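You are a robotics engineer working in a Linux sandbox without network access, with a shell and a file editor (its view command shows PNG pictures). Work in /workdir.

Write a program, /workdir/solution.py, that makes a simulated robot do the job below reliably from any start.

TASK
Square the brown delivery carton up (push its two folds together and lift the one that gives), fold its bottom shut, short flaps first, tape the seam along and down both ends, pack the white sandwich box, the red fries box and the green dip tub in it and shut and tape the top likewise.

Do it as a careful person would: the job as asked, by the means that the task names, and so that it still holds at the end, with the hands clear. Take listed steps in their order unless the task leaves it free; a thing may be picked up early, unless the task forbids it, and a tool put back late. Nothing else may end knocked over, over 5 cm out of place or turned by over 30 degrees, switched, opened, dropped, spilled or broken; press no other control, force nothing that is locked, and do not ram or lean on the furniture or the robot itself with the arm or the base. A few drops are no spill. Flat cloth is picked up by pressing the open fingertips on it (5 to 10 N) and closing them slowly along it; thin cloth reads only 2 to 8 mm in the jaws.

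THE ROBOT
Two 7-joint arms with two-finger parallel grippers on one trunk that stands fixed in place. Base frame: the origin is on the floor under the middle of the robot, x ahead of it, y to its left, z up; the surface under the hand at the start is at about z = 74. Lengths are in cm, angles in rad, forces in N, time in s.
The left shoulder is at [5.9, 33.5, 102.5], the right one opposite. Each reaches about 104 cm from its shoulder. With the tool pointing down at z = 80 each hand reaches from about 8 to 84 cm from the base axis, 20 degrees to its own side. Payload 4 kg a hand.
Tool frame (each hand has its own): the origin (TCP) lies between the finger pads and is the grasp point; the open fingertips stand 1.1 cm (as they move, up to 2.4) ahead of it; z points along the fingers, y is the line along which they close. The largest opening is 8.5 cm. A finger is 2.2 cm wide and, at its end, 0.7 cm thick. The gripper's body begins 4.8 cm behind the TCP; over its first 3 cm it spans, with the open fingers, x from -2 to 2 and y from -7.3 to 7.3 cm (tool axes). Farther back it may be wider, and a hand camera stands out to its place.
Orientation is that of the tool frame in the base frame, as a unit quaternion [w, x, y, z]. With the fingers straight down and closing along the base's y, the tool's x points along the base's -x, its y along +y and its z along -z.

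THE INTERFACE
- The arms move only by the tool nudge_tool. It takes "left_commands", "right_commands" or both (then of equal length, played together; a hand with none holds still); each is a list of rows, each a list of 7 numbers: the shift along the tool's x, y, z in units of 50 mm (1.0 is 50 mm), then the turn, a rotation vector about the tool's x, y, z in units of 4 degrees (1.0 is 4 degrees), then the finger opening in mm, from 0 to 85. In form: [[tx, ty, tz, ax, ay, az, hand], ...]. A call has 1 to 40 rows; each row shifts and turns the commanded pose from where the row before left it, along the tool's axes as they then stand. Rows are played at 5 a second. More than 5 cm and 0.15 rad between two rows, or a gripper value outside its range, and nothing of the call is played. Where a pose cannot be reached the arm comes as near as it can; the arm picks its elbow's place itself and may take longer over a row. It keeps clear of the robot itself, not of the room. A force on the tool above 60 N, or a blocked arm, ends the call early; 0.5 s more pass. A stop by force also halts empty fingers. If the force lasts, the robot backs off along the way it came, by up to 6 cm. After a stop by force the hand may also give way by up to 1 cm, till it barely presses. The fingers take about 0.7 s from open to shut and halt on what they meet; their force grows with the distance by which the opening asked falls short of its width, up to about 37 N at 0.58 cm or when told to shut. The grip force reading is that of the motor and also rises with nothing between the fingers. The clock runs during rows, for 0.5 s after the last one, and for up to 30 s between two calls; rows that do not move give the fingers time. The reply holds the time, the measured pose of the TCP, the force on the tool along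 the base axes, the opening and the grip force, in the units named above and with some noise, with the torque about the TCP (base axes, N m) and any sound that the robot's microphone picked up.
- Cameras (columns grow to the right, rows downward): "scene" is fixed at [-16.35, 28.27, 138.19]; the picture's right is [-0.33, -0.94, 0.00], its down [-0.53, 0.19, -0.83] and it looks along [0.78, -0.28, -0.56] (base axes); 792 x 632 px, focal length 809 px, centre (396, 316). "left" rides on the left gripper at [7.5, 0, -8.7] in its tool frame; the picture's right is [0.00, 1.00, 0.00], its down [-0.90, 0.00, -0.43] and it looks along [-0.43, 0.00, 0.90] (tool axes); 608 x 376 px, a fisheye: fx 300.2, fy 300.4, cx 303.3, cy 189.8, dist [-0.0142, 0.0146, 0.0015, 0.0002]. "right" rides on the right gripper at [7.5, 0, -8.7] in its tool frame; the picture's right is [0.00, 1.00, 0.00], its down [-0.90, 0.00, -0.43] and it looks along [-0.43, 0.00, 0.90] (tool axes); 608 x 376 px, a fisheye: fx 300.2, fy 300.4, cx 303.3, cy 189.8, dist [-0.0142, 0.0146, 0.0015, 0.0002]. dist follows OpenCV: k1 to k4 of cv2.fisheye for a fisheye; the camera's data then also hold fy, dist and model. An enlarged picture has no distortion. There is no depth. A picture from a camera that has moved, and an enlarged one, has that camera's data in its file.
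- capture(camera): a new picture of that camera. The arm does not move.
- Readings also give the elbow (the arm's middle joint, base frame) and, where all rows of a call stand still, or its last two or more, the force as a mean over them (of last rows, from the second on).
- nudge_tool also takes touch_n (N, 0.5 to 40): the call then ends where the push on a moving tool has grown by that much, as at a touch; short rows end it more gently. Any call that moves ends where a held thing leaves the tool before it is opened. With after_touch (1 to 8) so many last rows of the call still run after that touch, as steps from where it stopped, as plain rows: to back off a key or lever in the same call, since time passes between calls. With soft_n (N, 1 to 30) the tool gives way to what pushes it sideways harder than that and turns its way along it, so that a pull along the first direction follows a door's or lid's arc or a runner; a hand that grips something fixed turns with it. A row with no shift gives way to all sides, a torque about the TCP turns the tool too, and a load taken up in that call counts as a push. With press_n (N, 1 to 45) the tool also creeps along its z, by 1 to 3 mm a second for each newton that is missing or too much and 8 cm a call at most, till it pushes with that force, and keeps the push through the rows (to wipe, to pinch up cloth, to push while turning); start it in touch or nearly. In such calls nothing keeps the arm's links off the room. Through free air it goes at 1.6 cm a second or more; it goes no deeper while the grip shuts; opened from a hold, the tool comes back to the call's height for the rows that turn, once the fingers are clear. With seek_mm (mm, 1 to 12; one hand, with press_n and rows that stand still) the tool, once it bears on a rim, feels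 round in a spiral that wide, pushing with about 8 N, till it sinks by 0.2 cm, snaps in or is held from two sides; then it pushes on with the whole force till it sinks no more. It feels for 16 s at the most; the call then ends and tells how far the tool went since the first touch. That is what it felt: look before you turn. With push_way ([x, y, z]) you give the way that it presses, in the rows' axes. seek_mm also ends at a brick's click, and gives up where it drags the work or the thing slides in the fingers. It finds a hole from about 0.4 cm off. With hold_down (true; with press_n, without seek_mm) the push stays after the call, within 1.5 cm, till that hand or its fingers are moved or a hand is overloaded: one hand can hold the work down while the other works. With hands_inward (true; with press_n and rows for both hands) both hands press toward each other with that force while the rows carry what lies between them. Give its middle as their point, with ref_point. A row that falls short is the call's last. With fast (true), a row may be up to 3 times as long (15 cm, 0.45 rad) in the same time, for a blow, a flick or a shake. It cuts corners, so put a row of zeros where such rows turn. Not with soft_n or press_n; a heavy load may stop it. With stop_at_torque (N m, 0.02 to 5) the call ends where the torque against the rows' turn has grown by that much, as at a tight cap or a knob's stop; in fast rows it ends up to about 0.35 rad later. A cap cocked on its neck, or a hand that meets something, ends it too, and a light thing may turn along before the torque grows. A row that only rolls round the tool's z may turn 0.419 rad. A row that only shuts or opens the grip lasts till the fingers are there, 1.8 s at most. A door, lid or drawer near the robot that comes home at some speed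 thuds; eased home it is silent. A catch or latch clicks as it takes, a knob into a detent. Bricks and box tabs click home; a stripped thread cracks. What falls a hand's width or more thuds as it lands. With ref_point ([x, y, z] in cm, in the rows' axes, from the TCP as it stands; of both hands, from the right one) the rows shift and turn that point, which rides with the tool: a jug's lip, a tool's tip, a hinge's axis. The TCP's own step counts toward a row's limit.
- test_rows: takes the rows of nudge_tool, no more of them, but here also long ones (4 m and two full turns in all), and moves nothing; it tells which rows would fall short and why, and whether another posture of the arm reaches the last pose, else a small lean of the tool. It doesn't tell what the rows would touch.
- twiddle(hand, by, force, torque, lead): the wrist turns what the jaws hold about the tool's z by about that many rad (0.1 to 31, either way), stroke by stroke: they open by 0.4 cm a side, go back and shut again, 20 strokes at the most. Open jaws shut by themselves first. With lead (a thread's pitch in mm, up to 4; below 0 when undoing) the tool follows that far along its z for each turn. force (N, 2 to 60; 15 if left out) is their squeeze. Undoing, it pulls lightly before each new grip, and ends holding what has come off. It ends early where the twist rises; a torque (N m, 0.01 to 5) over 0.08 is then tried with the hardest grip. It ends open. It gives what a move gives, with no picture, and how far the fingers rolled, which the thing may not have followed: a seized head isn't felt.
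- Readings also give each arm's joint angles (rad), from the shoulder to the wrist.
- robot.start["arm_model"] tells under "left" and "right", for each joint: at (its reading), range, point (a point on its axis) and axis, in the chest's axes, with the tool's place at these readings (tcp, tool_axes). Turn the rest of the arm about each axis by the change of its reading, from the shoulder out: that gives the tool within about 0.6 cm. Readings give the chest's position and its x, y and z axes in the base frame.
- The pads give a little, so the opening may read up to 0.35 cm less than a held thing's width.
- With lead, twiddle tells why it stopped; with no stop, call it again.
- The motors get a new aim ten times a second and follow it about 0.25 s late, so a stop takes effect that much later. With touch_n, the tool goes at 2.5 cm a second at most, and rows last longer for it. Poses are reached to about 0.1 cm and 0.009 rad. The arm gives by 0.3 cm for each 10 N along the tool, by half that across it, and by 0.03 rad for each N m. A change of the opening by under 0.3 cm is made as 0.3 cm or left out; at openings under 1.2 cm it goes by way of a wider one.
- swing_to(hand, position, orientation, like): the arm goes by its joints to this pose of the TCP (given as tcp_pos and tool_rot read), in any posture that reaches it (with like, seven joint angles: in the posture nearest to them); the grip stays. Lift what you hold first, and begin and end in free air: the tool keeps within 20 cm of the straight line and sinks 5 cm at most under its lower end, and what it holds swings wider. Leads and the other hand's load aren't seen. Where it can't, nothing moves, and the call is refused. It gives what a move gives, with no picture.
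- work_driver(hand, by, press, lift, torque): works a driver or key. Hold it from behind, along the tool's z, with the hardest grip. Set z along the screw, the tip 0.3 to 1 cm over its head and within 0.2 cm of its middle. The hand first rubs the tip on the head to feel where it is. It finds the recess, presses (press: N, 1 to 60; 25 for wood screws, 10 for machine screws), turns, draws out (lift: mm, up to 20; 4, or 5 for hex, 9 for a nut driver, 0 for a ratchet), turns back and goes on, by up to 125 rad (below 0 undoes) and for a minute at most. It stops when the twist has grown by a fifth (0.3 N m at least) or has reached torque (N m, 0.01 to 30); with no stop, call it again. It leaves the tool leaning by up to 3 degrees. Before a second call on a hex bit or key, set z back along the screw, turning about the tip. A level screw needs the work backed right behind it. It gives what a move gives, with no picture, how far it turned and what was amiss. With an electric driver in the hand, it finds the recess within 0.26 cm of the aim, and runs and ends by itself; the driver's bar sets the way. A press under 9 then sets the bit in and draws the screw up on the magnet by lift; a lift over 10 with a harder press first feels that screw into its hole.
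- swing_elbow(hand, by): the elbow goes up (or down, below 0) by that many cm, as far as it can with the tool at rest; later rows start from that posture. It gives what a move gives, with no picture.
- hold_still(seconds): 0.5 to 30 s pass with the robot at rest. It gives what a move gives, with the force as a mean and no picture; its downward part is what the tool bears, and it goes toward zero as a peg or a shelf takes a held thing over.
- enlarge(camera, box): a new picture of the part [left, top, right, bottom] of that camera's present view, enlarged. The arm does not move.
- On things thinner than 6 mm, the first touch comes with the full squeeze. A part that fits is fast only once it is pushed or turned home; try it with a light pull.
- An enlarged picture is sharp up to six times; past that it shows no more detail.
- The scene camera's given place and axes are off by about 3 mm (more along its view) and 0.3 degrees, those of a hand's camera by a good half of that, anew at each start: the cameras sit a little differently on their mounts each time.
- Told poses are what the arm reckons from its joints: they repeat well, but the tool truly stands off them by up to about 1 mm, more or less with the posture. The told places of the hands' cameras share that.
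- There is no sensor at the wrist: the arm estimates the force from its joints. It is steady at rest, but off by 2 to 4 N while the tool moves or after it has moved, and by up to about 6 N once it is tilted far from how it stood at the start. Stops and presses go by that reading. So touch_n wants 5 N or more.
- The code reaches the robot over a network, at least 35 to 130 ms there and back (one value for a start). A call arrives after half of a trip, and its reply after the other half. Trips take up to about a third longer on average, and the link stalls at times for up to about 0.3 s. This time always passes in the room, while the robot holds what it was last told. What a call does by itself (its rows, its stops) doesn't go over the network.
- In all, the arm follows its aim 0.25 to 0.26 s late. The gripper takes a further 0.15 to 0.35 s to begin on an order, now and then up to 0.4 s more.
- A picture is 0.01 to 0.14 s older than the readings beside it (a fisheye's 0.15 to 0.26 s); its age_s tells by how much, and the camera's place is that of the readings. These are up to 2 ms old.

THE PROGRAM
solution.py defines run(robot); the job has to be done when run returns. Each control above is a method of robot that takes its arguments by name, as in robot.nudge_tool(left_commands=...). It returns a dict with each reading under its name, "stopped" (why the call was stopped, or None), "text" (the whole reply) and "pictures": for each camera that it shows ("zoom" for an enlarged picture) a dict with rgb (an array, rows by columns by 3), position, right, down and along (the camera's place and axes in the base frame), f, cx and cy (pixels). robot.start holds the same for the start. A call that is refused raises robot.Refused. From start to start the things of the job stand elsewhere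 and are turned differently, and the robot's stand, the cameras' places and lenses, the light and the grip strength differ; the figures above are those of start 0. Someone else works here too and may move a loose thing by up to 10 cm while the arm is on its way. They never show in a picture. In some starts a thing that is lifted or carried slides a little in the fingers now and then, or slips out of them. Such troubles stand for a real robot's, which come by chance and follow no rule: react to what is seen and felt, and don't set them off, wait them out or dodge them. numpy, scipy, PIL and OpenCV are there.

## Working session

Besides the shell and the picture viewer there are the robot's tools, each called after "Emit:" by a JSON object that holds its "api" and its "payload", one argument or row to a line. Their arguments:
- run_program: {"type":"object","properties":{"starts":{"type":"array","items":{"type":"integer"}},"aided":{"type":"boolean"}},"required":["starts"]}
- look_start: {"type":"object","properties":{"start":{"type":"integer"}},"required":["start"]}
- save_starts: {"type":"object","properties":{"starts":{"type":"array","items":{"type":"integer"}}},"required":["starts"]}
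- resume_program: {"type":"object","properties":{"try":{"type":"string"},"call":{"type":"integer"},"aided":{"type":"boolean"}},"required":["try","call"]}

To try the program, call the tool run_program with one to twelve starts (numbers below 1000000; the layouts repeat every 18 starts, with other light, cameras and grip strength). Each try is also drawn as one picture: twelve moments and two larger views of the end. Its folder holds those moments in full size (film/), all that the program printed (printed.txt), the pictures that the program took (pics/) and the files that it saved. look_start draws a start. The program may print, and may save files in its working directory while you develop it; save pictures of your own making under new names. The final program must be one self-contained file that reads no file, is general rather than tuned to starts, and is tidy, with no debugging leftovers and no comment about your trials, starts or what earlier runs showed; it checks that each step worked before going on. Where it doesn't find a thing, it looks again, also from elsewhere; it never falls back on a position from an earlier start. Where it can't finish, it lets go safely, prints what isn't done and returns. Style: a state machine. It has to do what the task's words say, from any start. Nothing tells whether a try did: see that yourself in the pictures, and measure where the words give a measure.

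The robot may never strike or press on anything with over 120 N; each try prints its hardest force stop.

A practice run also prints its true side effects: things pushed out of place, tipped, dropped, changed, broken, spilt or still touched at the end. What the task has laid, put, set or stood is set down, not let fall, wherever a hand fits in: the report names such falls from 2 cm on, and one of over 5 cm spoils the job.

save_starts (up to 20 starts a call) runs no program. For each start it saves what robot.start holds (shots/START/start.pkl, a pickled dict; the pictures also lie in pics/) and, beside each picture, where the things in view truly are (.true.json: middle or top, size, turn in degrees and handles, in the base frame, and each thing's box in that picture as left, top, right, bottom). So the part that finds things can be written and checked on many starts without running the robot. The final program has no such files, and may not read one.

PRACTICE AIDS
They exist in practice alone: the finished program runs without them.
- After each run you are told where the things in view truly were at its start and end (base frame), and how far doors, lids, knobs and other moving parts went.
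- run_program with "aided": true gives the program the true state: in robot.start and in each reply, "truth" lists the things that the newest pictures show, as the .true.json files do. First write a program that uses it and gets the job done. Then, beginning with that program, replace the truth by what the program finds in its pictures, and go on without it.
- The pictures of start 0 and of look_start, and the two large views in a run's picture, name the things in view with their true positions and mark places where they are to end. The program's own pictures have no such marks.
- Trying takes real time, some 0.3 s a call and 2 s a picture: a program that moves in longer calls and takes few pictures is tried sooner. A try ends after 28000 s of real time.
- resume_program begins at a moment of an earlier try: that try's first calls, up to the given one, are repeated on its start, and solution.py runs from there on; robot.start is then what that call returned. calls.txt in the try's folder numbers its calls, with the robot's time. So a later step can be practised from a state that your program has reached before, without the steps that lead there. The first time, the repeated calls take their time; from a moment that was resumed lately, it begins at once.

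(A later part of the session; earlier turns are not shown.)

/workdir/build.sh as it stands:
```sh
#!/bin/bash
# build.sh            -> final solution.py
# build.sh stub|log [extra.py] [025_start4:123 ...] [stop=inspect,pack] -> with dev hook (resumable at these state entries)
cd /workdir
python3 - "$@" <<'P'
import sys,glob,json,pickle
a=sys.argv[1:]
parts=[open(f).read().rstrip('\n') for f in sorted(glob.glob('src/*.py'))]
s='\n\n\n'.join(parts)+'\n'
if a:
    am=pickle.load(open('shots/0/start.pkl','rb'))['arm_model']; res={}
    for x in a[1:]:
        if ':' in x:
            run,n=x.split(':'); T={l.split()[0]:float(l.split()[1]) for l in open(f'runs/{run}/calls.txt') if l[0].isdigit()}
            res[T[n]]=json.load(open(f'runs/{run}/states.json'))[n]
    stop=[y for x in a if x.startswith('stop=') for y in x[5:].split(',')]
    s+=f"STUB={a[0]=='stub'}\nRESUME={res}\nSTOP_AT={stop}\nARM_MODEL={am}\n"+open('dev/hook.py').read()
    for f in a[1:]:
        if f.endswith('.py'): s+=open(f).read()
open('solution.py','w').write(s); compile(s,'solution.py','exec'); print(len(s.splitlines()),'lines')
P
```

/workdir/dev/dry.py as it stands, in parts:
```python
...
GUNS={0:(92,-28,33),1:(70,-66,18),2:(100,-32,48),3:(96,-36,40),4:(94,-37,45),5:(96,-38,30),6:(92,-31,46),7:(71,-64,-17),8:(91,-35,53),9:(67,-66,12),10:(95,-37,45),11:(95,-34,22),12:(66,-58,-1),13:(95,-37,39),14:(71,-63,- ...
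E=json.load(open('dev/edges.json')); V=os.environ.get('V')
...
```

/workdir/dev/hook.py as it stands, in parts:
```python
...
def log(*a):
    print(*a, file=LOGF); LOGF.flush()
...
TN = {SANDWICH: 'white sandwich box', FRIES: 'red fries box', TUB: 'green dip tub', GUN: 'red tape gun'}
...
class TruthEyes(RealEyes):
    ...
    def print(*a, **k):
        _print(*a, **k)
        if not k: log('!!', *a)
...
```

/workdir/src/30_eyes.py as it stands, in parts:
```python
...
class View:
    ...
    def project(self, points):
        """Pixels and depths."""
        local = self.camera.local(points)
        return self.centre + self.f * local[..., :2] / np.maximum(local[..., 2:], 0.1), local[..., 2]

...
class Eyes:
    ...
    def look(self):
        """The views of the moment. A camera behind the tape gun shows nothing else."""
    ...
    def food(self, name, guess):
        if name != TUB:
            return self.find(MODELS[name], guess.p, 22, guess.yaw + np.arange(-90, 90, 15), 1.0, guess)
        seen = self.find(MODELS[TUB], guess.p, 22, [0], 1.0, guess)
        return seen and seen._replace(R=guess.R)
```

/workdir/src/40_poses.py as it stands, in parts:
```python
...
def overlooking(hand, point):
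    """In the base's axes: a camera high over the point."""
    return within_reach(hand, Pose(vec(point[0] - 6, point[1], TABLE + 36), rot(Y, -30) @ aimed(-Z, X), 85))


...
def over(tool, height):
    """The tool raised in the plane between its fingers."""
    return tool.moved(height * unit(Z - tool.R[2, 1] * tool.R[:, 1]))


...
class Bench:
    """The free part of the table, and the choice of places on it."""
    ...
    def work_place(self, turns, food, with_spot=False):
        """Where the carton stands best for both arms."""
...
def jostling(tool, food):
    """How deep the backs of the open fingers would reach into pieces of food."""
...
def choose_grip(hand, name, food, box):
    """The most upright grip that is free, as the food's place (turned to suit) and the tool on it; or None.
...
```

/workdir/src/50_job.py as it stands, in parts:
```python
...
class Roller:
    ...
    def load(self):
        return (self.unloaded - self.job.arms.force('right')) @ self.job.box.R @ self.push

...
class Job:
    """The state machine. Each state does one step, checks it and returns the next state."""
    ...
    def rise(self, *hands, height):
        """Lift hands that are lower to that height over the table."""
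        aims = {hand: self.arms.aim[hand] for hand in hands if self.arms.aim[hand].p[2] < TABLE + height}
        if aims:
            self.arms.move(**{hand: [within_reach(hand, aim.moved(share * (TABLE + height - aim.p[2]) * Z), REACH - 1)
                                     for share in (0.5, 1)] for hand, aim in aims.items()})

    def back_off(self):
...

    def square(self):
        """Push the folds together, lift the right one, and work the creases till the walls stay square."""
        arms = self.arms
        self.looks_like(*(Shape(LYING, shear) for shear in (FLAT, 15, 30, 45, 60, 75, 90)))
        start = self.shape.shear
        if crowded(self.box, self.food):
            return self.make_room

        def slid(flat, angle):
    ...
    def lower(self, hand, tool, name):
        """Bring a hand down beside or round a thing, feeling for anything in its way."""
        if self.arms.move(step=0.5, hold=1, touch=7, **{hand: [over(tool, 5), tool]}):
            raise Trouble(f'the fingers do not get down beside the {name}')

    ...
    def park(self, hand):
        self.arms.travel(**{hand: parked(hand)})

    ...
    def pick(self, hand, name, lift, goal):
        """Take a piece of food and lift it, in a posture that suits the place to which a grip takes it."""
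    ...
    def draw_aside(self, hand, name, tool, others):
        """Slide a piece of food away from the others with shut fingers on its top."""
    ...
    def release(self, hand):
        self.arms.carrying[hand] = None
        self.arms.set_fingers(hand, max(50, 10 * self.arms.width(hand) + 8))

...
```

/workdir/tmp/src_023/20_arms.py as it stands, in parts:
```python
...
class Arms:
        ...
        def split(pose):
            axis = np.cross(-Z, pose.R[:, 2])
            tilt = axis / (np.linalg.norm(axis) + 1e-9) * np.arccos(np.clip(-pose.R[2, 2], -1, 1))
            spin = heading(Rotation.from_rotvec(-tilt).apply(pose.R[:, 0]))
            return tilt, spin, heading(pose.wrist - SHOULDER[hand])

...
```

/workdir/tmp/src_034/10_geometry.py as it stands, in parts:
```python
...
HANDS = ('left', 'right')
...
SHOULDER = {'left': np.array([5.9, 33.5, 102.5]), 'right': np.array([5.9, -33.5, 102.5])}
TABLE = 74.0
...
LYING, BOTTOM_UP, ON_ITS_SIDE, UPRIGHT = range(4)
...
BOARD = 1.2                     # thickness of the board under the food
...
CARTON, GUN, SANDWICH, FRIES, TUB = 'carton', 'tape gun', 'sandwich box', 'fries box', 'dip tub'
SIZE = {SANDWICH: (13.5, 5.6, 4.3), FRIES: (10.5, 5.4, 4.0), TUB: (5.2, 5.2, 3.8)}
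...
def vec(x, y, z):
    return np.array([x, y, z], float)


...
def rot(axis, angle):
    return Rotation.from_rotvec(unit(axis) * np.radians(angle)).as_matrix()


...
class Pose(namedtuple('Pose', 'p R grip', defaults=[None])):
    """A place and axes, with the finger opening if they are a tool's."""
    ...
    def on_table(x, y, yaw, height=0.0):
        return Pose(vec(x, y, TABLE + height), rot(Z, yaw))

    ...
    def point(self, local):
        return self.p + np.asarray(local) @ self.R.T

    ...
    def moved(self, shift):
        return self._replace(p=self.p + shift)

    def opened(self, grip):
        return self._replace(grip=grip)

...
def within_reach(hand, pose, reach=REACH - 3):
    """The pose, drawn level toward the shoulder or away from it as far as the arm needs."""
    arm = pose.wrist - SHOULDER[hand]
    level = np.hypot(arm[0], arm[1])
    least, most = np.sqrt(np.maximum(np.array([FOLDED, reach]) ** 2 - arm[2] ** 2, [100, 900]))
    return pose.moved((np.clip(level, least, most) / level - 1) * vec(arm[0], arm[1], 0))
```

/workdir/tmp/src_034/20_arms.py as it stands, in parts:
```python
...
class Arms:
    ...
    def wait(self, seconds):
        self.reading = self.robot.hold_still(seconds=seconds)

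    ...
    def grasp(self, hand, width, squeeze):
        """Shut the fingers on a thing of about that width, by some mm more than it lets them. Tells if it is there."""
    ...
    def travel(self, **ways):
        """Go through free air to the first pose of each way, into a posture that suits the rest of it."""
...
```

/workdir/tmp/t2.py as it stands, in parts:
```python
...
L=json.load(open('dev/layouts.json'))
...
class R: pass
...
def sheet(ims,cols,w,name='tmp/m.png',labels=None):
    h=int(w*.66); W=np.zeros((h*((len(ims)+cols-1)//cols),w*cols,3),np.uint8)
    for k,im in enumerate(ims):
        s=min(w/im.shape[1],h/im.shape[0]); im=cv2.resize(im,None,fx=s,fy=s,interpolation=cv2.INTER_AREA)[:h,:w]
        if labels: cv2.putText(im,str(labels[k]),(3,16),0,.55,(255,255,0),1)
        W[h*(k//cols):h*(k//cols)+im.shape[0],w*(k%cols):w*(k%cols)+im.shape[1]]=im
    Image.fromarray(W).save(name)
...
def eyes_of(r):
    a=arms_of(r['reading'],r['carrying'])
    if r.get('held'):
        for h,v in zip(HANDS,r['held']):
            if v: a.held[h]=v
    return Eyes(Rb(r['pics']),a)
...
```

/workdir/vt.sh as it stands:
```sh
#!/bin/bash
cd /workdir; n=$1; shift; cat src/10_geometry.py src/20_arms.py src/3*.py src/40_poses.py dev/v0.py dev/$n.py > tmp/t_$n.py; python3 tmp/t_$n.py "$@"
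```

```bash
cd /workdir && cat > dev/v31.py <<'EOF'
exec(open('dev/dry.py').read().split('def stack')[0])
for s in range(18):
    l=L[str(s)]; f={n:Pose.on_table(*l[TN[n]]['centre'][:2],l[TN[n]]['yaw'],BOARD*(n!=CARTON)) for n in (CARTON,*SIZE)}
    flat=f.pop(CARTON); a,d=E[str(s)]; R=rot(Z,a); b=Bench(flat,Pose(R[:,1]*d+TABLE*Z,R),Pose.on_table(*GUNS[s],3),f)
    w=b.work_place(BOTTOM_UP,f); far=not all(choose_grip('right',n,f,w) for n in f); w=b.work_place(UPRIGHT,f,far); o=f'{s} '
    for n in list(f):
        h='right' if choose_grip('right',n,f,w) else 'left'; t,g=choose_grip(h,n,f,w); f.pop(n)
        o+=f' {n[:3]} {h[0]} j{jostling(t@g,f):.2f} tilt{np.degrees(np.arccos(-(t@g).R[2,2])):.0f}'
    print(o)
EOF
sed -i '1i import os' dev/v31.py; ./vt.sh v31
```

```text
0  san r j0.00 tilt10 fri r j0.00 tilt16 dip r j0.00 tilt36
1  san l j0.00 tilt30 fri l j0.00 tilt20 dip l j0.00 tilt25
2  san l j0.00 tilt0 fri r j0.00 tilt17 dip r j0.00 tilt36
3  san r j0.00 tilt5 fri r j0.00 tilt5 dip r j0.00 tilt36
4  san r j0.00 tilt5 fri r j0.00 tilt5 dip r j0.00 tilt36
5  san r j0.00 tilt5 fri r j0.00 tilt5 dip r j0.00 tilt36
6  san l j0.00 tilt0 fri r j0.00 tilt5 dip r j0.00 tilt36
7  san l j0.00 tilt27 fri l j0.00 tilt16 dip r j0.00 tilt36
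8  san r j0.00 tilt5 fri r j0.00 tilt5 dip r j0.00 tilt36
9  san l j0.00 tilt10 fri l j0.00 tilt20 dip r j0.00 tilt36
10  san r j0.00 tilt15 fri r j0.00 tilt10 dip r j0.00 tilt36
11  san r j0.00 tilt5 fri r j0.00 tilt16 dip r j0.00 tilt36
12  san r j0.00 tilt15 fri l j0.00 tilt10 dip r j0.00 tilt36
13  san r j0.00 tilt5 fri r j0.00 tilt5 dip r j0.00 tilt36
14  san l j0.00 tilt10 fri l j0.00 tilt20 dip r j0.00 tilt36
15  san l j0.00 tilt29 fri l j0.00 tilt12 dip r j0.00 tilt36
16  san r j0.00 tilt5 fri r j0.00 tilt5 dip r j0.00 tilt36
17  san r j0.00 tilt5 fri r j0.00 tilt5 dip r j0.00 tilt36
```

```bash
cd /workdir && cat > dev/exp18.py <<'EOF'

# hem the sandwich in, draw it aside, then drop it rolled and take pictures
def square(self):
    arms, name = self.arms, SANDWICH
    truth = lambda: self.robot.truth[TN[name]]
    real_box, self.box = self.box, self.box
    hand = 'right' if choose_grip('right', name, self.food, self.box) else 'left'
    self.park(HANDS[hand == 'left'])
    place, held = choose_grip(hand, name, self.food, self.box)
    self.food[name] = place; tool = place @ held
    arms.travel(**{hand: [over(tool, 8).opened(78), tool]})
    self.food[name] = place = self.eyes.food(name, place); tool = place @ held
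    f = self.food[FRIES]; mirrored = {FRIES: f.moved(1.25 * (place.p - f.p) + place.p - f.p - 0.6 * (place.p - f.p))}
    log('BEFORE', truth()['centre'], truth()['yaw'], hand)
    self.draw_aside(hand, name, tool, mirrored); self.back_off()
    log('HEMMED', truth()['centre'], truth()['yaw'], truth()['tilt'])
    for attempt in range(3):
        try:
            self.pick(hand, name, 12, lambda held: self.food[name]); break
        except Trouble as t:
            self.back_off(); log('TROUBLE', t, truth()['centre'], truth()['yaw'], truth()['tilt'])
    rng = np.random.default_rng(int(abs(self.robot.start['right_tcp_pos'][0]) * 100))
    for drop in range(3):
        if not arms.carrying[hand]: break
        spot = self.bench.flat.point(vec(rng.uniform(-24, -14), rng.uniform(2, 10), 0)) if drop else self.food[name].p
        aim = arms.aim[hand]; sign = 1 if (aim.R[:, 1] @ (aim.p - SHOULDER[hand])) < 0 else -1
        goal = within_reach(hand, Pose(vec(*spot[:2], TABLE + 17), aim.R @ rot(X, sign * rng.uniform(55, 75))))
        try: arms.travel(**{hand: goal})
        except Trouble as t: log('T', t)
        self.release(hand); arms.wait(1); self.rise(hand, height=26)
        guess = Pose.on_table(*goal.p[:2], 0)
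        for offset in (vec(-8, 0, 0), vec(-4, 9, 0)):
            arms.travel(**{hand: overlooking(hand, guess.p + offset)})
            self.eyes.food(name, guess); t = truth(); log('LIES', t['centre'], t['yaw'], t['tilt'], t['foot_top_z'], TN[name] in self.robot.fresh)
        if t['centre'][2] < 70 or t['centre'][2] > 79.5: break
        self.food[name] = Pose.on_table(*t['centre'][:2], t['yaw'], t['foot_top_z'][0] - TABLE + (.8 if 45 < t['tilt'] < 135 else 0))
        choice = choose_grip(hand, name, self.food, self.box)
        if not choice: break
        tool = choice[0] @ choice[1]
        try:
            arms.travel(**{hand: [over(tool, 8).opened(78), tool]}); self.eyes.food(name, guess); self.lower(hand, tool, name)
            if arms.grasp(hand, 5.6, 5): arms.carrying[hand], arms.held[hand] = name, choice[1]; self.rise(hand, height=16)
        except Trouble as t: log('T', t)
Job.square = square
EOF
sed -i 's/^def square(self):/def square_(self):/; s/^Job.square = square$/Job.square = square_/' dev/exp18.py; ./build.sh log dev/exp18.py
```

```text
2149 lines
```

Emit:
{"api": "run_program", "payload": {
  "starts": [219,223,224,228,233,220],
  "aided": true
}}

```text
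start 219: the program ran to its end; ended at 179 s after 100 calls; force stops 0; side effects: order sandwich is still touched; order sandwich was dropped, not set down; white sandwich box was let fall 18 cm into its place; picture: runs/036_start219/film.png
truly, at the start (base frame, cm): brown delivery carton middle [60.7, 1.3, 74.2], turned -44.0 degrees; white sandwich box middle [46.4, 18.7, 77.3], turned -130.0 degrees; brown delivery carton inside top [57.6, -1.9, 82.8], turned -44.0 degrees; red fries box middle [39.4, 25.1, 77.2], turned -135.0 degrees; green dip tub middle [32.7, 31.1, 77.1], turned -132.0 degrees; brown delivery carton left bottom flap middle [51.9, -2.7, 74.9], turned to 0.0 degrees (shut 90.0, open 0.0); brown delivery carton front bottom flap middle [54.2, -5.4, 74.2], turned to 0.0 degrees (shut 90.0, open 0.0); brown delivery carton left wall middle [58.2, 3.8, 74.9], turned to 2.0 degrees (shut 90.0, open 0.0); black order board middle [39.7, 24.7, 74.6], turned -132.0 degrees; brown delivery carton back bottom flap middle [66.3, -17.3, 75.2], turned to 0.0 degrees (shut 90.0, open 0.0); brown delivery carton left top flap middle [64.5, 10.2, 74.9], turned to 0.0 degrees (shut 90.0, open 0.0); brown delivery carton front top flap middle [67.3, 8.0, 74.2], turned to 0.0 degrees (shut 90.0, open 0.0); brown delivery carton back wall middle [72.9, -10.6, 75.2], turned to 178.0 degrees (shut 90.0, open 0.0); brown delivery carton back top flap middle [79.4, -3.9, 75.2], turned to 0.0 degrees (shut 90.0, open 0.0)
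truly, at the end (base frame, cm): white sandwich box middle [52.7, 26.2, 88.5], turned 85.0 degrees; brown delivery carton inside top [57.7, -1.9, 82.8], turned -44.0 degrees; red fries box middle [39.4, 25.1, 77.2], turned -135.0 degrees; green dip tub middle [32.7, 31.1, 77.1], turned -132.0 degrees; black order board middle [39.7, 24.8, 74.6], turned -132.0 degrees; brown delivery carton left top flap middle [64.6, 10.1, 74.9], turned to 0.1 degrees (shut 90.0, open 0.0); brown delivery carton left wall middle [58.3, 3.7, 74.9], turned to 2.0 degrees (shut 90.0, open 0.0); brown delivery carton front top flap middle [67.4, 7.9, 74.2], turned to 0.0 degrees (shut 90.0, open 0.0); brown delivery carton left bottom flap middle [52.0, -2.7, 74.9], turned to -0.0 degrees (shut 90.0, open 0.0); brown delivery carton front bottom flap middle [54.2, -5.4, 74.2], turned to 0.1 degrees (shut 90.0, open 0.0); tower sandwich leaflet middle [41.3, 85.1, 118.3], turned -45.0 degrees; carton leaflet middle [90.3, 15.7, 87.3], turned -50.0 degrees; brown delivery carton back top flap middle [79.5, -4.0, 75.2], turned to 0.0 degrees (shut 90.0, open 0.0); brown delivery carton back wall middle [72.9, -10.7, 75.2], turned to 178.0 degrees (shut 90.0, open 0.0)
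truly, parts that move: brown delivery carton left bottom flap turns from 90 (shut) to 0 (open) degrees: 0 at the start, 0 to 0 on the way, -0 at the end; brown delivery carton front bottom flap turns from 90 (shut) to 0 (open) degrees: 0 at the start, 0 to 0.1 on the way, 0.1 at the end; brown delivery carton left wall turns from 90 (shut) to 0 (open) degrees: 2 at the start, 2 to 2 on the way, 2 at the end; brown delivery carton back bottom flap turns from 90 (shut) to 0 (open) degrees: 0 at the start, 0 to 0 on the way, 0 at the end; brown delivery carton left top flap turns from 90 (shut) to 0 (open) degrees: 0 at the start, 0 to 0.1 on the way, 0.1 at the end; brown delivery carton front top flap turns from 90 (shut) to 0 (open) degrees: 0 at the start, 0 to 0 on the way, 0 at the end; brown delivery carton back wall turns from 90 (shut) to 0 (open) degrees: 178 at the start, 178 to 178 on the way, 178 at the end; brown delivery carton back top flap turns from 90 (shut) to 0 (open) degrees: 0 at the start, 0 to 0 on the way, 0 at the end

start 223: the program ran to its end; ended at 86 s after 46 calls; force stops 0; side effects: order sandwich was dropped, not set down; white sandwich box was let fall 13 cm into its place; picture: runs/036_start223/film.png
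truly, at the start (base frame, cm): brown delivery carton middle [60.8, -15.5, 74.2], turned -100.0 degrees; white sandwich box middle [87.9, 13.3, 77.3], turned -89.0 degrees; brown delivery carton inside top [56.4, -14.8, 82.8], turned -100.0 degrees; red fries box middle [78.4, 13.5, 77.2], turned -94.0 degrees; green dip tub middle [69.4, 13.7, 77.1], turned -91.0 degrees; brown delivery carton back bottom flap middle [48.6, -30.6, 75.2], turned to 0.0 degrees (shut 90.0, open 0.0); brown delivery carton right bottom flap middle [48.4, -34.2, 74.5], turned to -0.0 degrees (shut 90.0, open 0.0); brown delivery carton back wall middle [57.8, -32.3, 75.2], turned to 178.0 degrees (shut 90.0, open 0.0); brown delivery carton front bottom flap middle [51.5, -13.9, 74.2], turned to 0.0 degrees (shut 90.0, open 0.0); brown delivery carton left bottom flap middle [52.5, -10.5, 74.9], turned to 0.0 degrees (shut 90.0, open 0.0); brown delivery carton right wall middle [57.2, -35.8, 74.5], turned to 2.0 degrees (shut 90.0, open 0.0); brown delivery carton left wall middle [61.4, -12.1, 74.9], turned to 2.0 degrees (shut 90.0, open 0.0); brown delivery carton back top flap middle [67.1, -33.9, 75.2], turned to 0.0 degrees (shut 90.0, open 0.0); brown delivery carton right top flap middle [66.1, -37.3, 74.5], turned to -0.0 degrees (shut 90.0, open 0.0); brown delivery carton front top flap middle [70.0, -17.2, 74.2], turned to 0.0 degrees (shut 90.0, open 0.0); brown delivery carton left top flap middle [70.3, -13.6, 74.9], turned to 0.0 degrees (shut 90.0, open 0.0)
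truly, at the end (base frame, cm): white sandwich box middle [99.9, 14.6, 76.8], turned -96.0 degrees; brown delivery carton inside top [56.4, -14.8, 82.8], turned -100.0 degrees; red fries box middle [78.7, 13.5, 77.2], turned -94.0 degrees; green dip tub middle [69.4, 13.7, 77.1], turned -91.0 degrees; black order board middle [78.9, 13.5, 74.6], turned -91.0 degrees; brown delivery carton right bottom flap middle [48.4, -34.2, 74.5], turned to -0.0 degrees (shut 90.0, open 0.0); brown delivery carton back bottom flap middle [48.6, -30.6, 75.2], turned to 0.0 degrees (shut 90.0, open 0.0); brown delivery carton right wall middle [57.2, -35.8, 74.5], turned to 2.0 degrees (shut 90.0, open 0.0); brown delivery carton back wall middle [57.8, -32.3, 75.2], turned to 178.0 degrees (shut 90.0, open 0.0); brown delivery carton right top flap middle [66.1, -37.3, 74.5], turned to -0.0 degrees (shut 90.0, open 0.0)
truly, parts that move: brown delivery carton back bottom flap turns from 90 (shut) to 0 (open) degrees: 0 at the start, 0 to 0 on the way, 0 at the end; brown delivery carton right bottom flap turns from 90 (shut) to 0 (open) degrees: -0 at the start, -0 to -0 on the way, -0 at the end; brown delivery carton back wall turns from 90 (shut) to 0 (open) degrees: 178 at the start, 178 to 178 on the way, 178 at the end; brown delivery carton front bottom flap turns from 90 (shut) to 0 (open) degrees: 0 at the start, 0 to 0 on the way, 0 at the end; brown delivery carton left bottom flap turns from 90 (shut) to 0 (open) degrees: 0 at the start, 0 to 0 on the way, 0 at the end; brown delivery carton right wall turns from 90 (shut) to 0 (open) degrees: 2 at the start, 2 to 2 on the way, 2 at the end; brown delivery carton left wall turns from 90 (shut) to 0 (open) degrees: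 2 at the start, 2 to 2 on the way, 2 at the end; brown delivery carton back top flap turns from 90 (shut) to 0 (open) degrees: 0 at the start, 0 to 0 on the way, 0 at the end

start 224: the program ran to its end; ended at 176 s after 99 calls; force stops 0; side effects: order sandwich is still touched; order sandwich was dropped, not set down; white sandwich box was let fall 12 cm into its place; picture: runs/036_start224/film.png
truly, at the start (base frame, cm): brown delivery carton middle [60.6, -10.1, 74.2], turned -53.0 degrees; white sandwich box middle [52.6, 12.3, 77.3], turned -135.0 degrees; brown delivery carton inside top [57.0, -12.8, 82.8], turned -53.0 degrees; red fries box middle [46.1, 19.2, 77.2], turned -140.0 degrees; green dip tub middle [40.0, 25.8, 77.1], turned -137.0 degrees; black order board middle [46.5, 18.9, 74.6], turned -137.0 degrees; brown delivery carton front bottom flap middle [53.0, -15.7, 74.2], turned to 0.0 degrees (shut 90.0, open 0.0); brown delivery carton left bottom flap middle [51.2, -12.7, 74.9], turned to 0.0 degrees (shut 90.0, open 0.0); brown delivery carton back bottom flap middle [63.1, -29.4, 75.2], turned to 0.0 degrees (shut 90.0, open 0.0); brown delivery carton right bottom flap middle [65.6, -31.9, 74.5], turned to -0.0 degrees (shut 90.0, open 0.0); brown delivery carton left wall middle [58.5, -7.3, 74.9], turned to 2.0 degrees (shut 90.0, open 0.0); brown delivery carton left top flap middle [65.7, -1.9, 74.9], turned to 0.0 degrees (shut 90.0, open 0.0); brown delivery carton back wall middle [70.7, -23.8, 75.2], turned to 178.0 degrees (shut 90.0, open 0.0); brown delivery carton right wall middle [72.8, -26.6, 74.5], turned to 2.0 degrees (shut 90.0, open 0.0); brown delivery carton front top flap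 middle [68.1, -4.5, 74.2], turned to 0.0 degrees (shut 90.0, open 0.0); brown delivery carton back top flap middle [78.2, -18.2, 75.2], turned to 0.0 degrees (shut 90.0, open 0.0)
truly, at the end (base frame, cm): white sandwich box middle [54.6, 2.6, 89.0], turned -147.0 degrees; brown delivery carton inside top [57.0, -12.8, 82.8], turned -53.0 degrees; red fries box middle [45.6, 19.9, 77.2], turned -140.0 degrees; green dip tub middle [40.0, 25.8, 77.1], turned -137.0 degrees; brown delivery carton left wall middle [58.5, -7.4, 74.9], turned to 2.0 degrees (shut 90.0, open 0.0); brown delivery carton left top flap middle [65.7, -2.0, 74.8], turned to 0.2 degrees (shut 90.0, open 0.0); brown delivery carton left bottom flap middle [51.3, -12.7, 74.9], turned to 0.0 degrees (shut 90.0, open 0.0); brown delivery carton front top flap middle [68.1, -4.6, 74.2], turned to 0.0 degrees (shut 90.0, open 0.0); brown delivery carton front bottom flap middle [53.0, -15.8, 74.2], turned to 0.1 degrees (shut 90.0, open 0.0); black order board middle [46.5, 18.9, 74.6], turned -137.0 degrees; tower sandwich leaflet middle [41.3, 78.0, 118.3], turned -45.0 degrees; brown delivery carton back wall middle [70.7, -23.8, 75.2], turned to 178.0 degrees (shut 90.0, open 0.0); brown delivery carton back top flap middle [78.2, -18.2, 75.2], turned to 0.0 degrees (shut 90.0, open 0.0); brown delivery carton back bottom flap middle [63.2, -29.4, 75.2], turned to 0.0 degrees (shut 90.0, open 0.0); brown delivery carton right wall middle [72.8, -26.6, 74.5], turned to 2.0 degrees (shut 90.0, open 0.0); brown delivery carton right top flap middle [80.0, -21.3, 74.5], turned to -0.0 degrees (shut 90.0, open 0.0)
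truly, parts that move: brown delivery carton front bottom flap turns from 90 (shut) to 0 (open) degrees: 0 at the start, 0 to 0.1 on the way, 0.1 at the end; brown delivery carton left bottom flap turns from 90 (shut) to 0 (open) degrees: 0 at the start, 0 to 0 on the way, 0 at the end; brown delivery carton back bottom flap turns from 90 (shut) to 0 (open) degrees: 0 at the start, 0 to 0 on the way, 0 at the end; brown delivery carton right bottom flap turns from 90 (shut) to 0 (open) degrees: -0 at the start, -0 to -0 on the way, -0 at the end; brown delivery carton left wall turns from 90 (shut) to 0 (open) degrees: 2 at the start, 2 to 2 on the way, 2 at the end; brown delivery carton left top flap turns from 90 (shut) to 0 (open) degrees: 0 at the start, 0 to 0.3 on the way, 0.2 at the end; brown delivery carton back wall turns from 90 (shut) to 0 (open) degrees: 178 at the start, 178 to 178 on the way, 178 at the end; brown delivery carton right wall turns from 90 (shut) to 0 (open) degrees: 2 at the start, 2 to 2 on the way, 2 at the end

start 228: the program ran to its end; ended at 164 s after 95 calls; force stops 0; side effects: order sandwich is still touched; picture: runs/036_start228/film.png
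truly, at the start (base frame, cm): brown delivery carton middle [58.5, -17.5, 74.2], turned -90.0 degrees; white sandwich box middle [61.9, 16.9, 77.3], turned 70.0 degrees; brown delivery carton inside top [54.0, -17.5, 82.8], turned -90.0 degrees; red fries box middle [70.8, 13.4, 77.2], turned 65.0 degrees; green dip tub middle [79.1, 10.1, 77.1], turned 68.0 degrees; brown delivery carton back bottom flap middle [49.1, -34.5, 75.2], turned to 0.0 degrees (shut 90.0, open 0.0); brown delivery carton back wall middle [58.5, -34.5, 75.2], turned to 178.0 degrees (shut 90.0, open 0.0); brown delivery carton front bottom flap middle [49.1, -17.5, 74.2], turned to 0.0 degrees (shut 90.0, open 0.0); brown delivery carton left bottom flap middle [49.5, -14.0, 74.9], turned to 0.0 degrees (shut 90.0, open 0.0); brown delivery carton back top flap middle [67.9, -34.5, 75.2], turned to 0.0 degrees (shut 90.0, open 0.0); brown delivery carton left wall middle [58.5, -14.0, 74.9], turned to 2.0 degrees (shut 90.0, open 0.0); brown delivery carton front top flap middle [67.9, -17.5, 74.2], turned to 0.0 degrees (shut 90.0, open 0.0); brown delivery carton left top flap middle [67.5, -14.0, 74.9], turned to 0.0 degrees (shut 90.0, open 0.0); red tape gun middle [62.5, -59.0, 76.9], turned 0.0 degrees; black order board middle [70.3, 13.6, 74.6], turned 68.0 degrees
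truly, at the end (base frame, cm): brown delivery carton middle [58.5, -17.5, 74.2], turned -90.0 degrees; white sandwich box middle [48.4, 17.3, 88.2], turned 8.0 degrees; brown delivery carton inside top [54.0, -17.5, 82.8], turned -90.0 degrees; red fries box middle [73.8, 11.9, 77.2], turned 58.0 degrees; green dip tub middle [80.3, 10.7, 77.1], turned 69.0 degrees; black order board middle [70.3, 13.6, 74.6], turned 68.0 degrees; brown delivery carton left bottom flap middle [49.5, -14.0, 74.9], turned to 0.0 degrees (shut 90.0, open 0.0); brown delivery carton left wall middle [58.5, -14.0, 74.9], turned to 2.0 degrees (shut 90.0, open 0.0); brown delivery carton front bottom flap middle [49.1, -17.5, 74.2], turned to 0.0 degrees (shut 90.0, open 0.0); brown delivery carton left top flap middle [67.5, -14.0, 74.9], turned to 0.0 degrees (shut 90.0, open 0.0); brown delivery carton front top flap middle [67.9, -17.5, 74.2], turned to 0.0 degrees (shut 90.0, open 0.0)
truly, parts that move: brown delivery carton back bottom flap turns from 90 (shut) to 0 (open) degrees: 0 at the start, 0 to 0 on the way, 0 at the end; brown delivery carton back wall turns from 90 (shut) to 0 (open) degrees: 178 at the start, 178 to 178 on the way, 178 at the end; brown delivery carton front bottom flap turns from 90 (shut) to 0 (open) degrees: 0 at the start, 0 to 0 on the way, 0 at the end; brown delivery carton left bottom flap turns from 90 (shut) to 0 (open) degrees: 0 at the start, 0 to 0 on the way, 0 at the end; brown delivery carton back top flap turns from 90 (shut) to 0 (open) degrees: 0 at the start, 0 to 0 on the way, 0 at the end; brown delivery carton left wall turns from 90 (shut) to 0 (open) degrees: 2 at the start, 2 to 2 on the way, 2 at the end; brown delivery carton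 front top flap turns from 90 (shut) to 0 (open) degrees: 0 at the start, 0 to 0 on the way, 0 at the end; brown delivery carton left top flap turns from 90 (shut) to 0 (open) degrees: 0 at the start, 0 to 0 on the way, 0 at the end

start 233: the program ran to its end; ended at 147 s after 74 calls; force stops 0; side effects: order fries is still touched; order sandwich was dropped, not set down; white sandwich box was let fall 11 cm into its place; picture: runs/036_start233/film.png
truly, at the start (base frame, cm): brown delivery carton middle [61.0, -14.7, 74.2], turned -46.0 degrees; white sandwich box middle [38.7, 21.7, 77.3], turned 42.0 degrees; brown delivery carton inside top [57.8, -17.7, 82.8], turned -46.0 degrees; red fries box middle [44.8, 14.4, 77.2], turned 37.0 degrees; green dip tub middle [50.5, 7.5, 77.1], turned 40.0 degrees; black order board middle [44.4, 14.8, 74.6], turned 40.0 degrees; brown delivery carton front bottom flap middle [54.2, -21.1, 74.2], turned to 0.0 degrees (shut 90.0, open 0.0); brown delivery carton left bottom flap middle [52.1, -18.3, 74.9], turned to 0.0 degrees (shut 90.0, open 0.0); brown delivery carton back bottom flap middle [65.9, -33.4, 75.2], turned to 0.0 degrees (shut 90.0, open 0.0); brown delivery carton left wall middle [58.6, -12.1, 74.9], turned to 2.0 degrees (shut 90.0, open 0.0); brown delivery carton back wall middle [72.7, -27.0, 75.2], turned to 178.0 degrees (shut 90.0, open 0.0); brown delivery carton left top flap middle [65.1, -5.9, 74.9], turned to 0.0 degrees (shut 90.0, open 0.0); brown delivery carton front top flap middle [67.8, -8.2, 74.2], turned to 0.0 degrees (shut 90.0, open 0.0); brown delivery carton back top flap middle [79.5, -20.5, 75.2], turned to 0.0 degrees (shut 90.0,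 open 0.0); carton leaflet middle [89.9, 15.8, 87.3], turned -42.0 degrees
truly, at the end (base frame, cm): brown delivery carton middle [61.0, -14.7, 74.2], turned -46.0 degrees; white sandwich box middle [49.2, 12.2, 77.3], turned 27.0 degrees; brown delivery carton inside top [57.8, -17.7, 82.8], turned -46.0 degrees; red fries box middle [43.4, 17.9, 77.2], turned 21.0 degrees; green dip tub middle [51.3, 4.1, 77.1], turned 51.0 degrees; black order board middle [44.4, 14.8, 74.6], turned 40.0 degrees; brown delivery carton left top flap middle [65.1, -5.9, 74.9], turned to 0.0 degrees (shut 90.0, open 0.0); brown delivery carton left wall middle [58.6, -12.1, 74.9], turned to 2.0 degrees (shut 90.0, open 0.0); brown delivery carton front top flap middle [67.8, -8.2, 74.2], turned to 0.0 degrees (shut 90.0, open 0.0); brown delivery carton left bottom flap middle [52.1, -18.3, 74.9], turned to 0.0 degrees (shut 90.0, open 0.0); tower sandwich leaflet middle [44.8, 81.6, 118.3], turned -45.0 degrees; brown delivery carton front bottom flap middle [54.2, -21.1, 74.2], turned to 0.0 degrees (shut 90.0, open 0.0); carton leaflet middle [89.9, 15.8, 87.3], turned -42.0 degrees; roller grill leaflet middle [44.8, 81.6, 87.3], turned -45.0 degrees
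truly, parts that move: brown delivery carton front bottom flap turns from 90 (shut) to 0 (open) degrees: 0 at the start, 0 to 0 on the way, 0 at the end; brown delivery carton left bottom flap turns from 90 (shut) to 0 (open) degrees: 0 at the start, 0 to 0 on the way, 0 at the end; brown delivery carton back bottom flap turns from 90 (shut) to 0 (open) degrees: 0 at the start, 0 to 0 on the way, 0 at the end; brown delivery carton left wall turns from 90 (shut) to 0 (open) degrees: 2 at the start, 2 to 2 on the way, 2 at the end; brown delivery carton back wall turns from 90 (shut) to 0 (open) degrees: 178 at the start, 178 to 178 on the way, 178 at the end; brown delivery carton left top flap turns from 90 (shut) to 0 (open) degrees: 0 at the start, 0 to 0 on the way, 0 at the end; brown delivery carton front top flap turns from 90 (shut) to 0 (open) degrees: 0 at the start, 0 to 0 on the way, 0 at the end; brown delivery carton back top flap turns from 90 (shut) to 0 (open) degrees: 0 at the start, 0 to 0 on the way, 0 at the end

start 220: the program ran to its end; ended at 88 s after 48 calls; force stops 0; side effects: order sandwich was dropped, not set down; white sandwich box was let fall 14 cm into its place; picture: runs/036_start220/film.png
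truly, at the start (base frame, cm): brown delivery carton middle [60.8, -13.4, 74.2], turned -45.0 degrees; white sandwich box middle [53.7, 12.1, 77.3], turned -58.0 degrees; brown delivery carton inside top [57.7, -16.6, 82.8], turned -45.0 degrees; red fries box middle [45.5, 7.3, 77.2], turned -63.0 degrees; green dip tub middle [37.7, 2.8, 77.1], turned -60.0 degrees; brown delivery carton left bottom flap middle [52.0, -17.3, 74.9], turned to 0.0 degrees (shut 90.0, open 0.0); brown delivery carton front bottom flap middle [54.2, -20.1, 74.2], turned to 0.0 degrees (shut 90.0, open 0.0); black order board middle [45.9, 7.6, 74.6], turned -60.0 degrees; brown delivery carton left wall middle [58.3, -11.0, 74.9], turned to 2.0 degrees (shut 90.0, open 0.0); brown delivery carton back bottom flap middle [66.2, -32.1, 75.2], turned to 0.0 degrees (shut 90.0, open 0.0); brown delivery carton back wall middle [72.8, -25.5, 75.2], turned to 178.0 degrees (shut 90.0, open 0.0); brown delivery carton left top flap middle [64.7, -4.6, 74.9], turned to 0.0 degrees (shut 90.0, open 0.0); brown delivery carton front top flap middle [67.4, -6.8, 74.2], turned to 0.0 degrees (shut 90.0, open 0.0); brown delivery carton back top flap middle [79.5, -18.8, 75.2], turned to 0.0 degrees (shut 90.0, open 0.0)
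truly, at the end (base frame, cm): brown delivery carton middle [60.8, -13.4, 74.2], turned -45.0 degrees; white sandwich box middle [61.6, 21.4, 76.1], turned -49.0 degrees; brown delivery carton inside top [57.7, -16.6, 82.8], turned -45.0 degrees; red fries box middle [45.4, 7.2, 77.2], turned -62.0 degrees; green dip tub middle [37.7, 2.8, 77.1], turned -60.0 degrees; tower sandwich leaflet middle [41.3, 78.0, 118.3], turned -45.0 degrees; black order board middle [45.9, 7.6, 74.6], turned -60.0 degrees; roller grill leaflet middle [41.3, 78.0, 87.3], turned -45.0 degrees
truly, parts that move: brown delivery carton left bottom flap turns from 90 (shut) to 0 (open) degrees: 0 at the start, 0 to 0 on the way, 0 at the end; brown delivery carton front bottom flap turns from 90 (shut) to 0 (open) degrees: 0 at the start, 0 to 0 on the way, 0 at the end; brown delivery carton left wall turns from 90 (shut) to 0 (open) degrees: 2 at the start, 2 to 2 on the way, 2 at the end; brown delivery carton back bottom flap turns from 90 (shut) to 0 (open) degrees: 0 at the start, 0 to 0 on the way, 0 at the end; brown delivery carton back wall turns from 90 (shut) to 0 (open) degrees: 178 at the start, 178 to 178 on the way, 178 at the end; brown delivery carton left top flap turns from 90 (shut) to 0 (open) degrees: 0 at the start, 0 to 0 on the way, 0 at the end; brown delivery carton front top flap turns from 90 (shut) to 0 (open) degrees: 0 at the start, 0 to 0 on the way, 0 at the end; brown delivery carton back top flap turns from 90 (shut) to 0 (open) degrees: 0 at the start, 0 to 0 on the way, 0 at the end
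```

```bash
cd /workdir; for s in 219 220 223 224 228 233; do echo == $s; grep -E 'BEFORE|HEMMED|TROUBLE|LIES|^T |see food sand' runs/036_start$s/log.txt | sed 's/see food sandwich box//' | cut -c1-130; done
```

```text
== 219
    (46.4 18.8) 50 err(0.1 0.0) -0.5 (0.97 0.93 17450.80) 0.7s
BEFORE [46.4, 18.7, 77.3] -130.0 right
HEMMED [44.2, 20.6, 77.3] -127.0 0
    (44.3 20.7) 53 err(0.2 0.0) 0.0 (0.95 0.98 19193.60) 0.7s
TROUBLE the sandwich box stood too close to its neighbour [46.0, 19.3, 77.3] -126.0 0
    (46.1 19.5) 54 err(0.2 0.0) 0.2 (0.96 0.92 18204.80) 0.6s
    None WRONG Pose(p=array([54.3, 10.6, 74.6]), R=array([[ 0.45, -0.89,  0.  ],
LIES [54.3, 10.6, 77.6] -117.0 88 [74.6, 80.5] True
    None WRONG Pose(p=array([54.3, 10.6, 74.6]), R=array([[ 0.45, -0.89,  0.  ],
LIES [54.3, 10.6, 77.6] -117.0 88 [74.6, 80.5] True
    None WRONG Pose(p=array([54.3, 10.6, 74.6]), R=array([[ 0.45, -0.89,  0.  ],
    None WRONG Pose(p=array([50.5, 10.7, 74. ]), R=array([[ 0.81, -0.59,  0.  ],
LIES [50.5, 10.7, 77.3] -144.0 82 [74.0, 80.5] True
    (50.1 11.1) 43 err(-0.1 0.6) 6.5 (0.31 0.99 2091.40) 1.5s
LIES [50.5, 10.7, 77.3] -144.0 82 [74.0, 80.5] True
    None WRONG Pose(p=array([50.5, 10.7, 74. ]), R=array([[ 0.81, -0.59,  0.  ],
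    (54.3 27.8) 87 err(0.5 -0.6) 1.2 (0.89 0.96 5643.00) 1.6s
LIES [53.6, 27.4, 77.1] 86.0 8 [74.0, 80.1] True
    (54.3 27.8) -93 err(0.4 -0.7) 1.3 (0.90 0.96 5687.80) 1.3s
LIES [53.6, 27.4, 77.1] 86.0 8 [74.0, 80.1] True
    (53.9 27.6) 87 err(0.2 -0.3) 0.6 (0.97 0.89 16046.40) 1.5s
== 220
    (53.7 11.9) 123 err(-0.2 0.1) 0.9 (0.89 0.94 18047.00) 0.7s
BEFORE [53.7, 12.1, 77.3] -58.0 right
HEMMED [51.0, 10.4, 77.3] -52.0 0
    (51.1 10.2) 129 err(-0.2 0.0) 0.7 (0.89 0.96 19576.80) 0.7s
TROUBLE the sandwich box stood too close to its neighbour [52.1, 11.3, 77.3] -48.0 0
    (52.3 11.1) 131 err(-0.3 0.0) -1.0 (0.86 0.96 18025.00) 0.7s
    None WRONG Pose(p=array([61.6, 21.4, 74. ]), R=array([[ 0.66,  0.75,  0.  ],
LIES [61.6, 21.4, 76.1] -49.0 180 [74.0, 78.3] True
    None WRONG Pose(p=array([61.6, 21.4, 74. ]), R=array([[ 0.66,  0.75,  0.  ],
LIES [61.6, 21.4, 76.1] -49.0 180 [74.0, 78.3] True
== 223
    (88.1 13.2) -88 err(0.1 0.2) 0.5 (0.97 0.96 14680.20) 0.7s
BEFORE [87.9, 13.3, 77.3] -89.0 left
HEMMED [85.0, 13.2, 77.3] -92.0 0
    (85.3 13.1) -92 err(0.1 0.3) 0.0 (0.92 1.00 12934.20) 0.8s
TROUBLE the sandwich box stood too close to its neighbour [86.9, 13.2, 77.3] -91.0 0
    (87.2 13.0) -92 err(0.2 0.3) -1.0 (0.96 0.93 15901.20) 0.7s
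    None WRONG Pose(p=array([99.9, 14.6, 74. ]), R=array([[ 0.1 , -0.99,  0.  ],
LIES [99.9, 14.6, 76.8] -96.0 90 [74.0, 79.6] True
    None WRONG Pose(p=array([99.9, 14.6, 74. ]), R=array([[ 0.1 , -0.99,  0.  ],
LIES [99.9, 14.6, 76.8] -96.0 90 [74.0, 79.6] True
== 224
    (52.6 12.2) 45 err(-0.1 -0.0) -0.3 (0.93 0.96 17197.20) 0.7s
BEFORE [52.6, 12.3, 77.3] -135.0 right
HEMMED [50.5, 14.4, 77.3] -130.0 0
    (50.5 14.3) 49 err(-0.1 -0.0) -0.7 (0.92 1.00 18785.00) 0.7s
TROUBLE the sandwich box stood too close to its neighbour [51.8, 13.2, 77.3] -133.0 0
    (51.8 13.2) 47 err(-0.0 -0.0) -0.0 (0.93 1.00 17615.60) 0.7s
    None WRONG Pose(p=array([57.3,  5.9, 74. ]), R=array([[ 0.8, -0.6,  0. ],
LIES [57.3, 5.9, 76.8] -143.0 90 [74.0, 79.6] True
    None WRONG Pose(p=array([57.3,  5.9, 74. ]), R=array([[ 0.8, -0.6,  0. ],
LIES [57.3, 5.9, 76.8] -143.0 90 [74.0, 79.6] True
    None WRONG Pose(p=array([57.3,  5.9, 74. ]), R=array([[ 0.8, -0.6,  0. ],
    None WRONG Pose(p=array([49.6,  9.3, 75.2]), R=array([[ 0.22, -0.97,  0.  ],
LIES [49.6, 9.3, 78.0] -103.0 90 [75.2, 80.8] True
    None WRONG Pose(p=array([49.6,  9.3, 75.2]), R=array([[ 0.22, -0.97,  0.  ],
LIES [49.6, 9.3, 78.0] -103.0 90 [75.2, 80.8] True
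    None WRONG Pose(p=array([49.6,  9.3, 75.2]), R=array([[ 0.22, -0.97,  0.  ],
    None WRONG Pose(p=array([54.6,  2.6, 74. ]), R=array([[ 0.84, -0.54,  0.  ],
LIES [54.6, 2.6, 77.2] -147.0 77 [74.0, 80.4] True
    None WRONG Pose(p=array([54.6,  2.6, 74. ]), R=array([[ 0.84, -0.54,  0.  ],
LIES [54.6, 2.6, 77.2] -147.0 77 [74.0, 80.4] True
    None WRONG Pose(p=array([54.6,  2.6, 74. ]), R=array([[ 0.84, -0.54,  0.  ],
== 228
    (61.9 16.8) 70 err(-0.1 -0.1) 0.5 (0.91 1.00 17324.60) 0.7s
BEFORE [61.9, 16.9, 77.3] 70.0 right
HEMMED [64.2, 16.3, 77.3] 71.0 0
    (64.1 16.1) 70 err(-0.2 0.0) -0.5 (0.87 1.00 16702.80) 0.7s
TROUBLE the sandwich box stood too close to its neighbour [61.4, 17.2, 77.3] 79.0 0
    (61.4 17.0) 79 err(-0.2 -0.0) -0.4 (0.92 1.00 17852.20) 0.7s
    (61.4 17.0) 79 err(-0.2 -0.0) -0.4 (0.88 1.00 16982.00) 0.6s
    (65.0 15.7) 65 err(-0.6 -0.8) -0.5 (0.76 0.99 6806.00) 1.1s
LIES [64.6, 16.6, 77.3] 65.0 0 [75.2, 79.5] True
    (65.3 16.1) 65 err(-0.1 -0.9) -0.5 (0.77 1.00 6830.00) 1.4s
LIES [64.6, 16.6, 77.3] 65.0 0 [75.2, 79.5] True
    (64.7 16.3) 65 err(-0.2 -0.2) 0.2 (0.88 0.92 15371.00) 0.9s
    (77.6 -0.8) -6 err(1.3 -0.6) -7.7 (0.54 0.92 2580.20) 1.9s
LIES [76.2, -0.2, 77.1] 2.0 11 [74.0, 80.2] True
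    (77.8 -1.4) -4 err(1.5 -1.3) -6.0 (0.53 0.98 2568.00) 1.7s
LIES [76.2, -0.2, 77.1] 2.0 11 [74.0, 80.2] True
    (75.8 -0.6) -178 err(-0.4 -0.4) -0.5 (0.85 0.98 13777.00) 1.3s
    None WRONG Pose(p=array([48.3, 17.3, 74. ]), R=array([[ 0.99, -0.14,  0.  ],
LIES [48.3, 17.3, 76.1] 8.0 180 [74.0, 78.3] True
    None WRONG Pose(p=array([48.3, 17.3, 74. ]), R=array([[ 0.99, -0.14,  0.  ],
LIES [48.3, 17.3, 76.1] 8.0 180 [74.0, 78.3] True
    None WRONG Pose(p=array([48.3, 17.3, 74. ]), R=array([[ 0.99, -0.14,  0.  ],
== 233
    (38.6 21.6) 41 err(-0.2 0.0) -0.8 (0.84 1.00 20640.80) 1.4s
BEFORE [38.7, 21.7, 77.3] 42.0 right
HEMMED [40.2, 20.0, 77.3] 46.0 0
    (40.1 20.0) 47 err(-0.1 0.0) 0.9 (0.78 1.00 13190.80) 1.0s
TROUBLE the sandwich box stood too close to its neighbour [38.3, 22.0, 77.3] 47.0 0
    (38.1 21.8) 47 err(-0.3 0.1) -0.1 (0.79 1.00 14363.40) 1.2s
    (32.0 28.6) 35 err(-0.2 -0.1) 0.9 (0.80 0.98 3078.40) 1.3s
LIES [32.1, 28.8, 76.1] 34.0 0 [74.0, 78.3] True
    (31.9 28.5) 34 err(-0.3 -0.1) 0.2 (0.80 0.98 3078.40) 1.6s
LIES [32.1, 28.8, 76.1] 34.0 0 [74.0, 78.3] True
    (31.9 28.7) -145 err(-0.2 0.0) 1.1 (0.89 0.99 13866.40) 1.5s
    (49.3 12.1) 27 err(0.0 -0.2) 0.3 (0.41 1.00 2844.40) 1.2s
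LIES [49.2, 12.2, 77.3] 27.0 0 [75.2, 79.5] True
    (49.4 11.9) -152 err(0.1 -0.4) 1.3 (0.41 0.99 2939.80) 1.3s
LIES [49.2, 12.2, 77.3] 27.0 0 [75.2, 79.5] True
    (48.8 12.2) 27 err(-0.3 0.1) -0.1 (0.77 1.00 13171.00) 1.8s
T the fingers do not get down beside the sandwich box
```

```bash
cd /workdir && cat > dev/v32.py <<'EOF'
ims=[];lab=[];seen={}
for f in sorted(glob.glob('runs/036_*/look_*_food.pkl')):
    r=load(f); t=r['truth'][TN[SANDWICH]]
    if r['name']!=SANDWICH or t['tilt']<45: continue
    k=(f.split('/')[1],t['yaw']); seen[k]=seen.get(k,0)+1
    if seen[k]>1: continue
    e=eyes_of(r); c=np.array(t['centre'])
    vs=e.look(); near=min(vs[1:],key=lambda v:np.linalg.norm(v.camera.p-c))
    for v in (vs[0],near):
        (x,y),d=v.project(c); h=int(13*v.f/d); im=cv2.copyMakeBorder(v.rgb,300,300,300,300,0)[int(y)+300-h*2//3:int(y)+300+h*2//3,int(x)+300-h:int(x)+300+h]
        if im.size: ims.append(im); lab.append(f[14:17]+' '+f[23:27]+f" t{t['tilt']}")
sheet(ims,6,270,labels=lab)
EOF
./vt.sh v32
```

```text
(no output)
```

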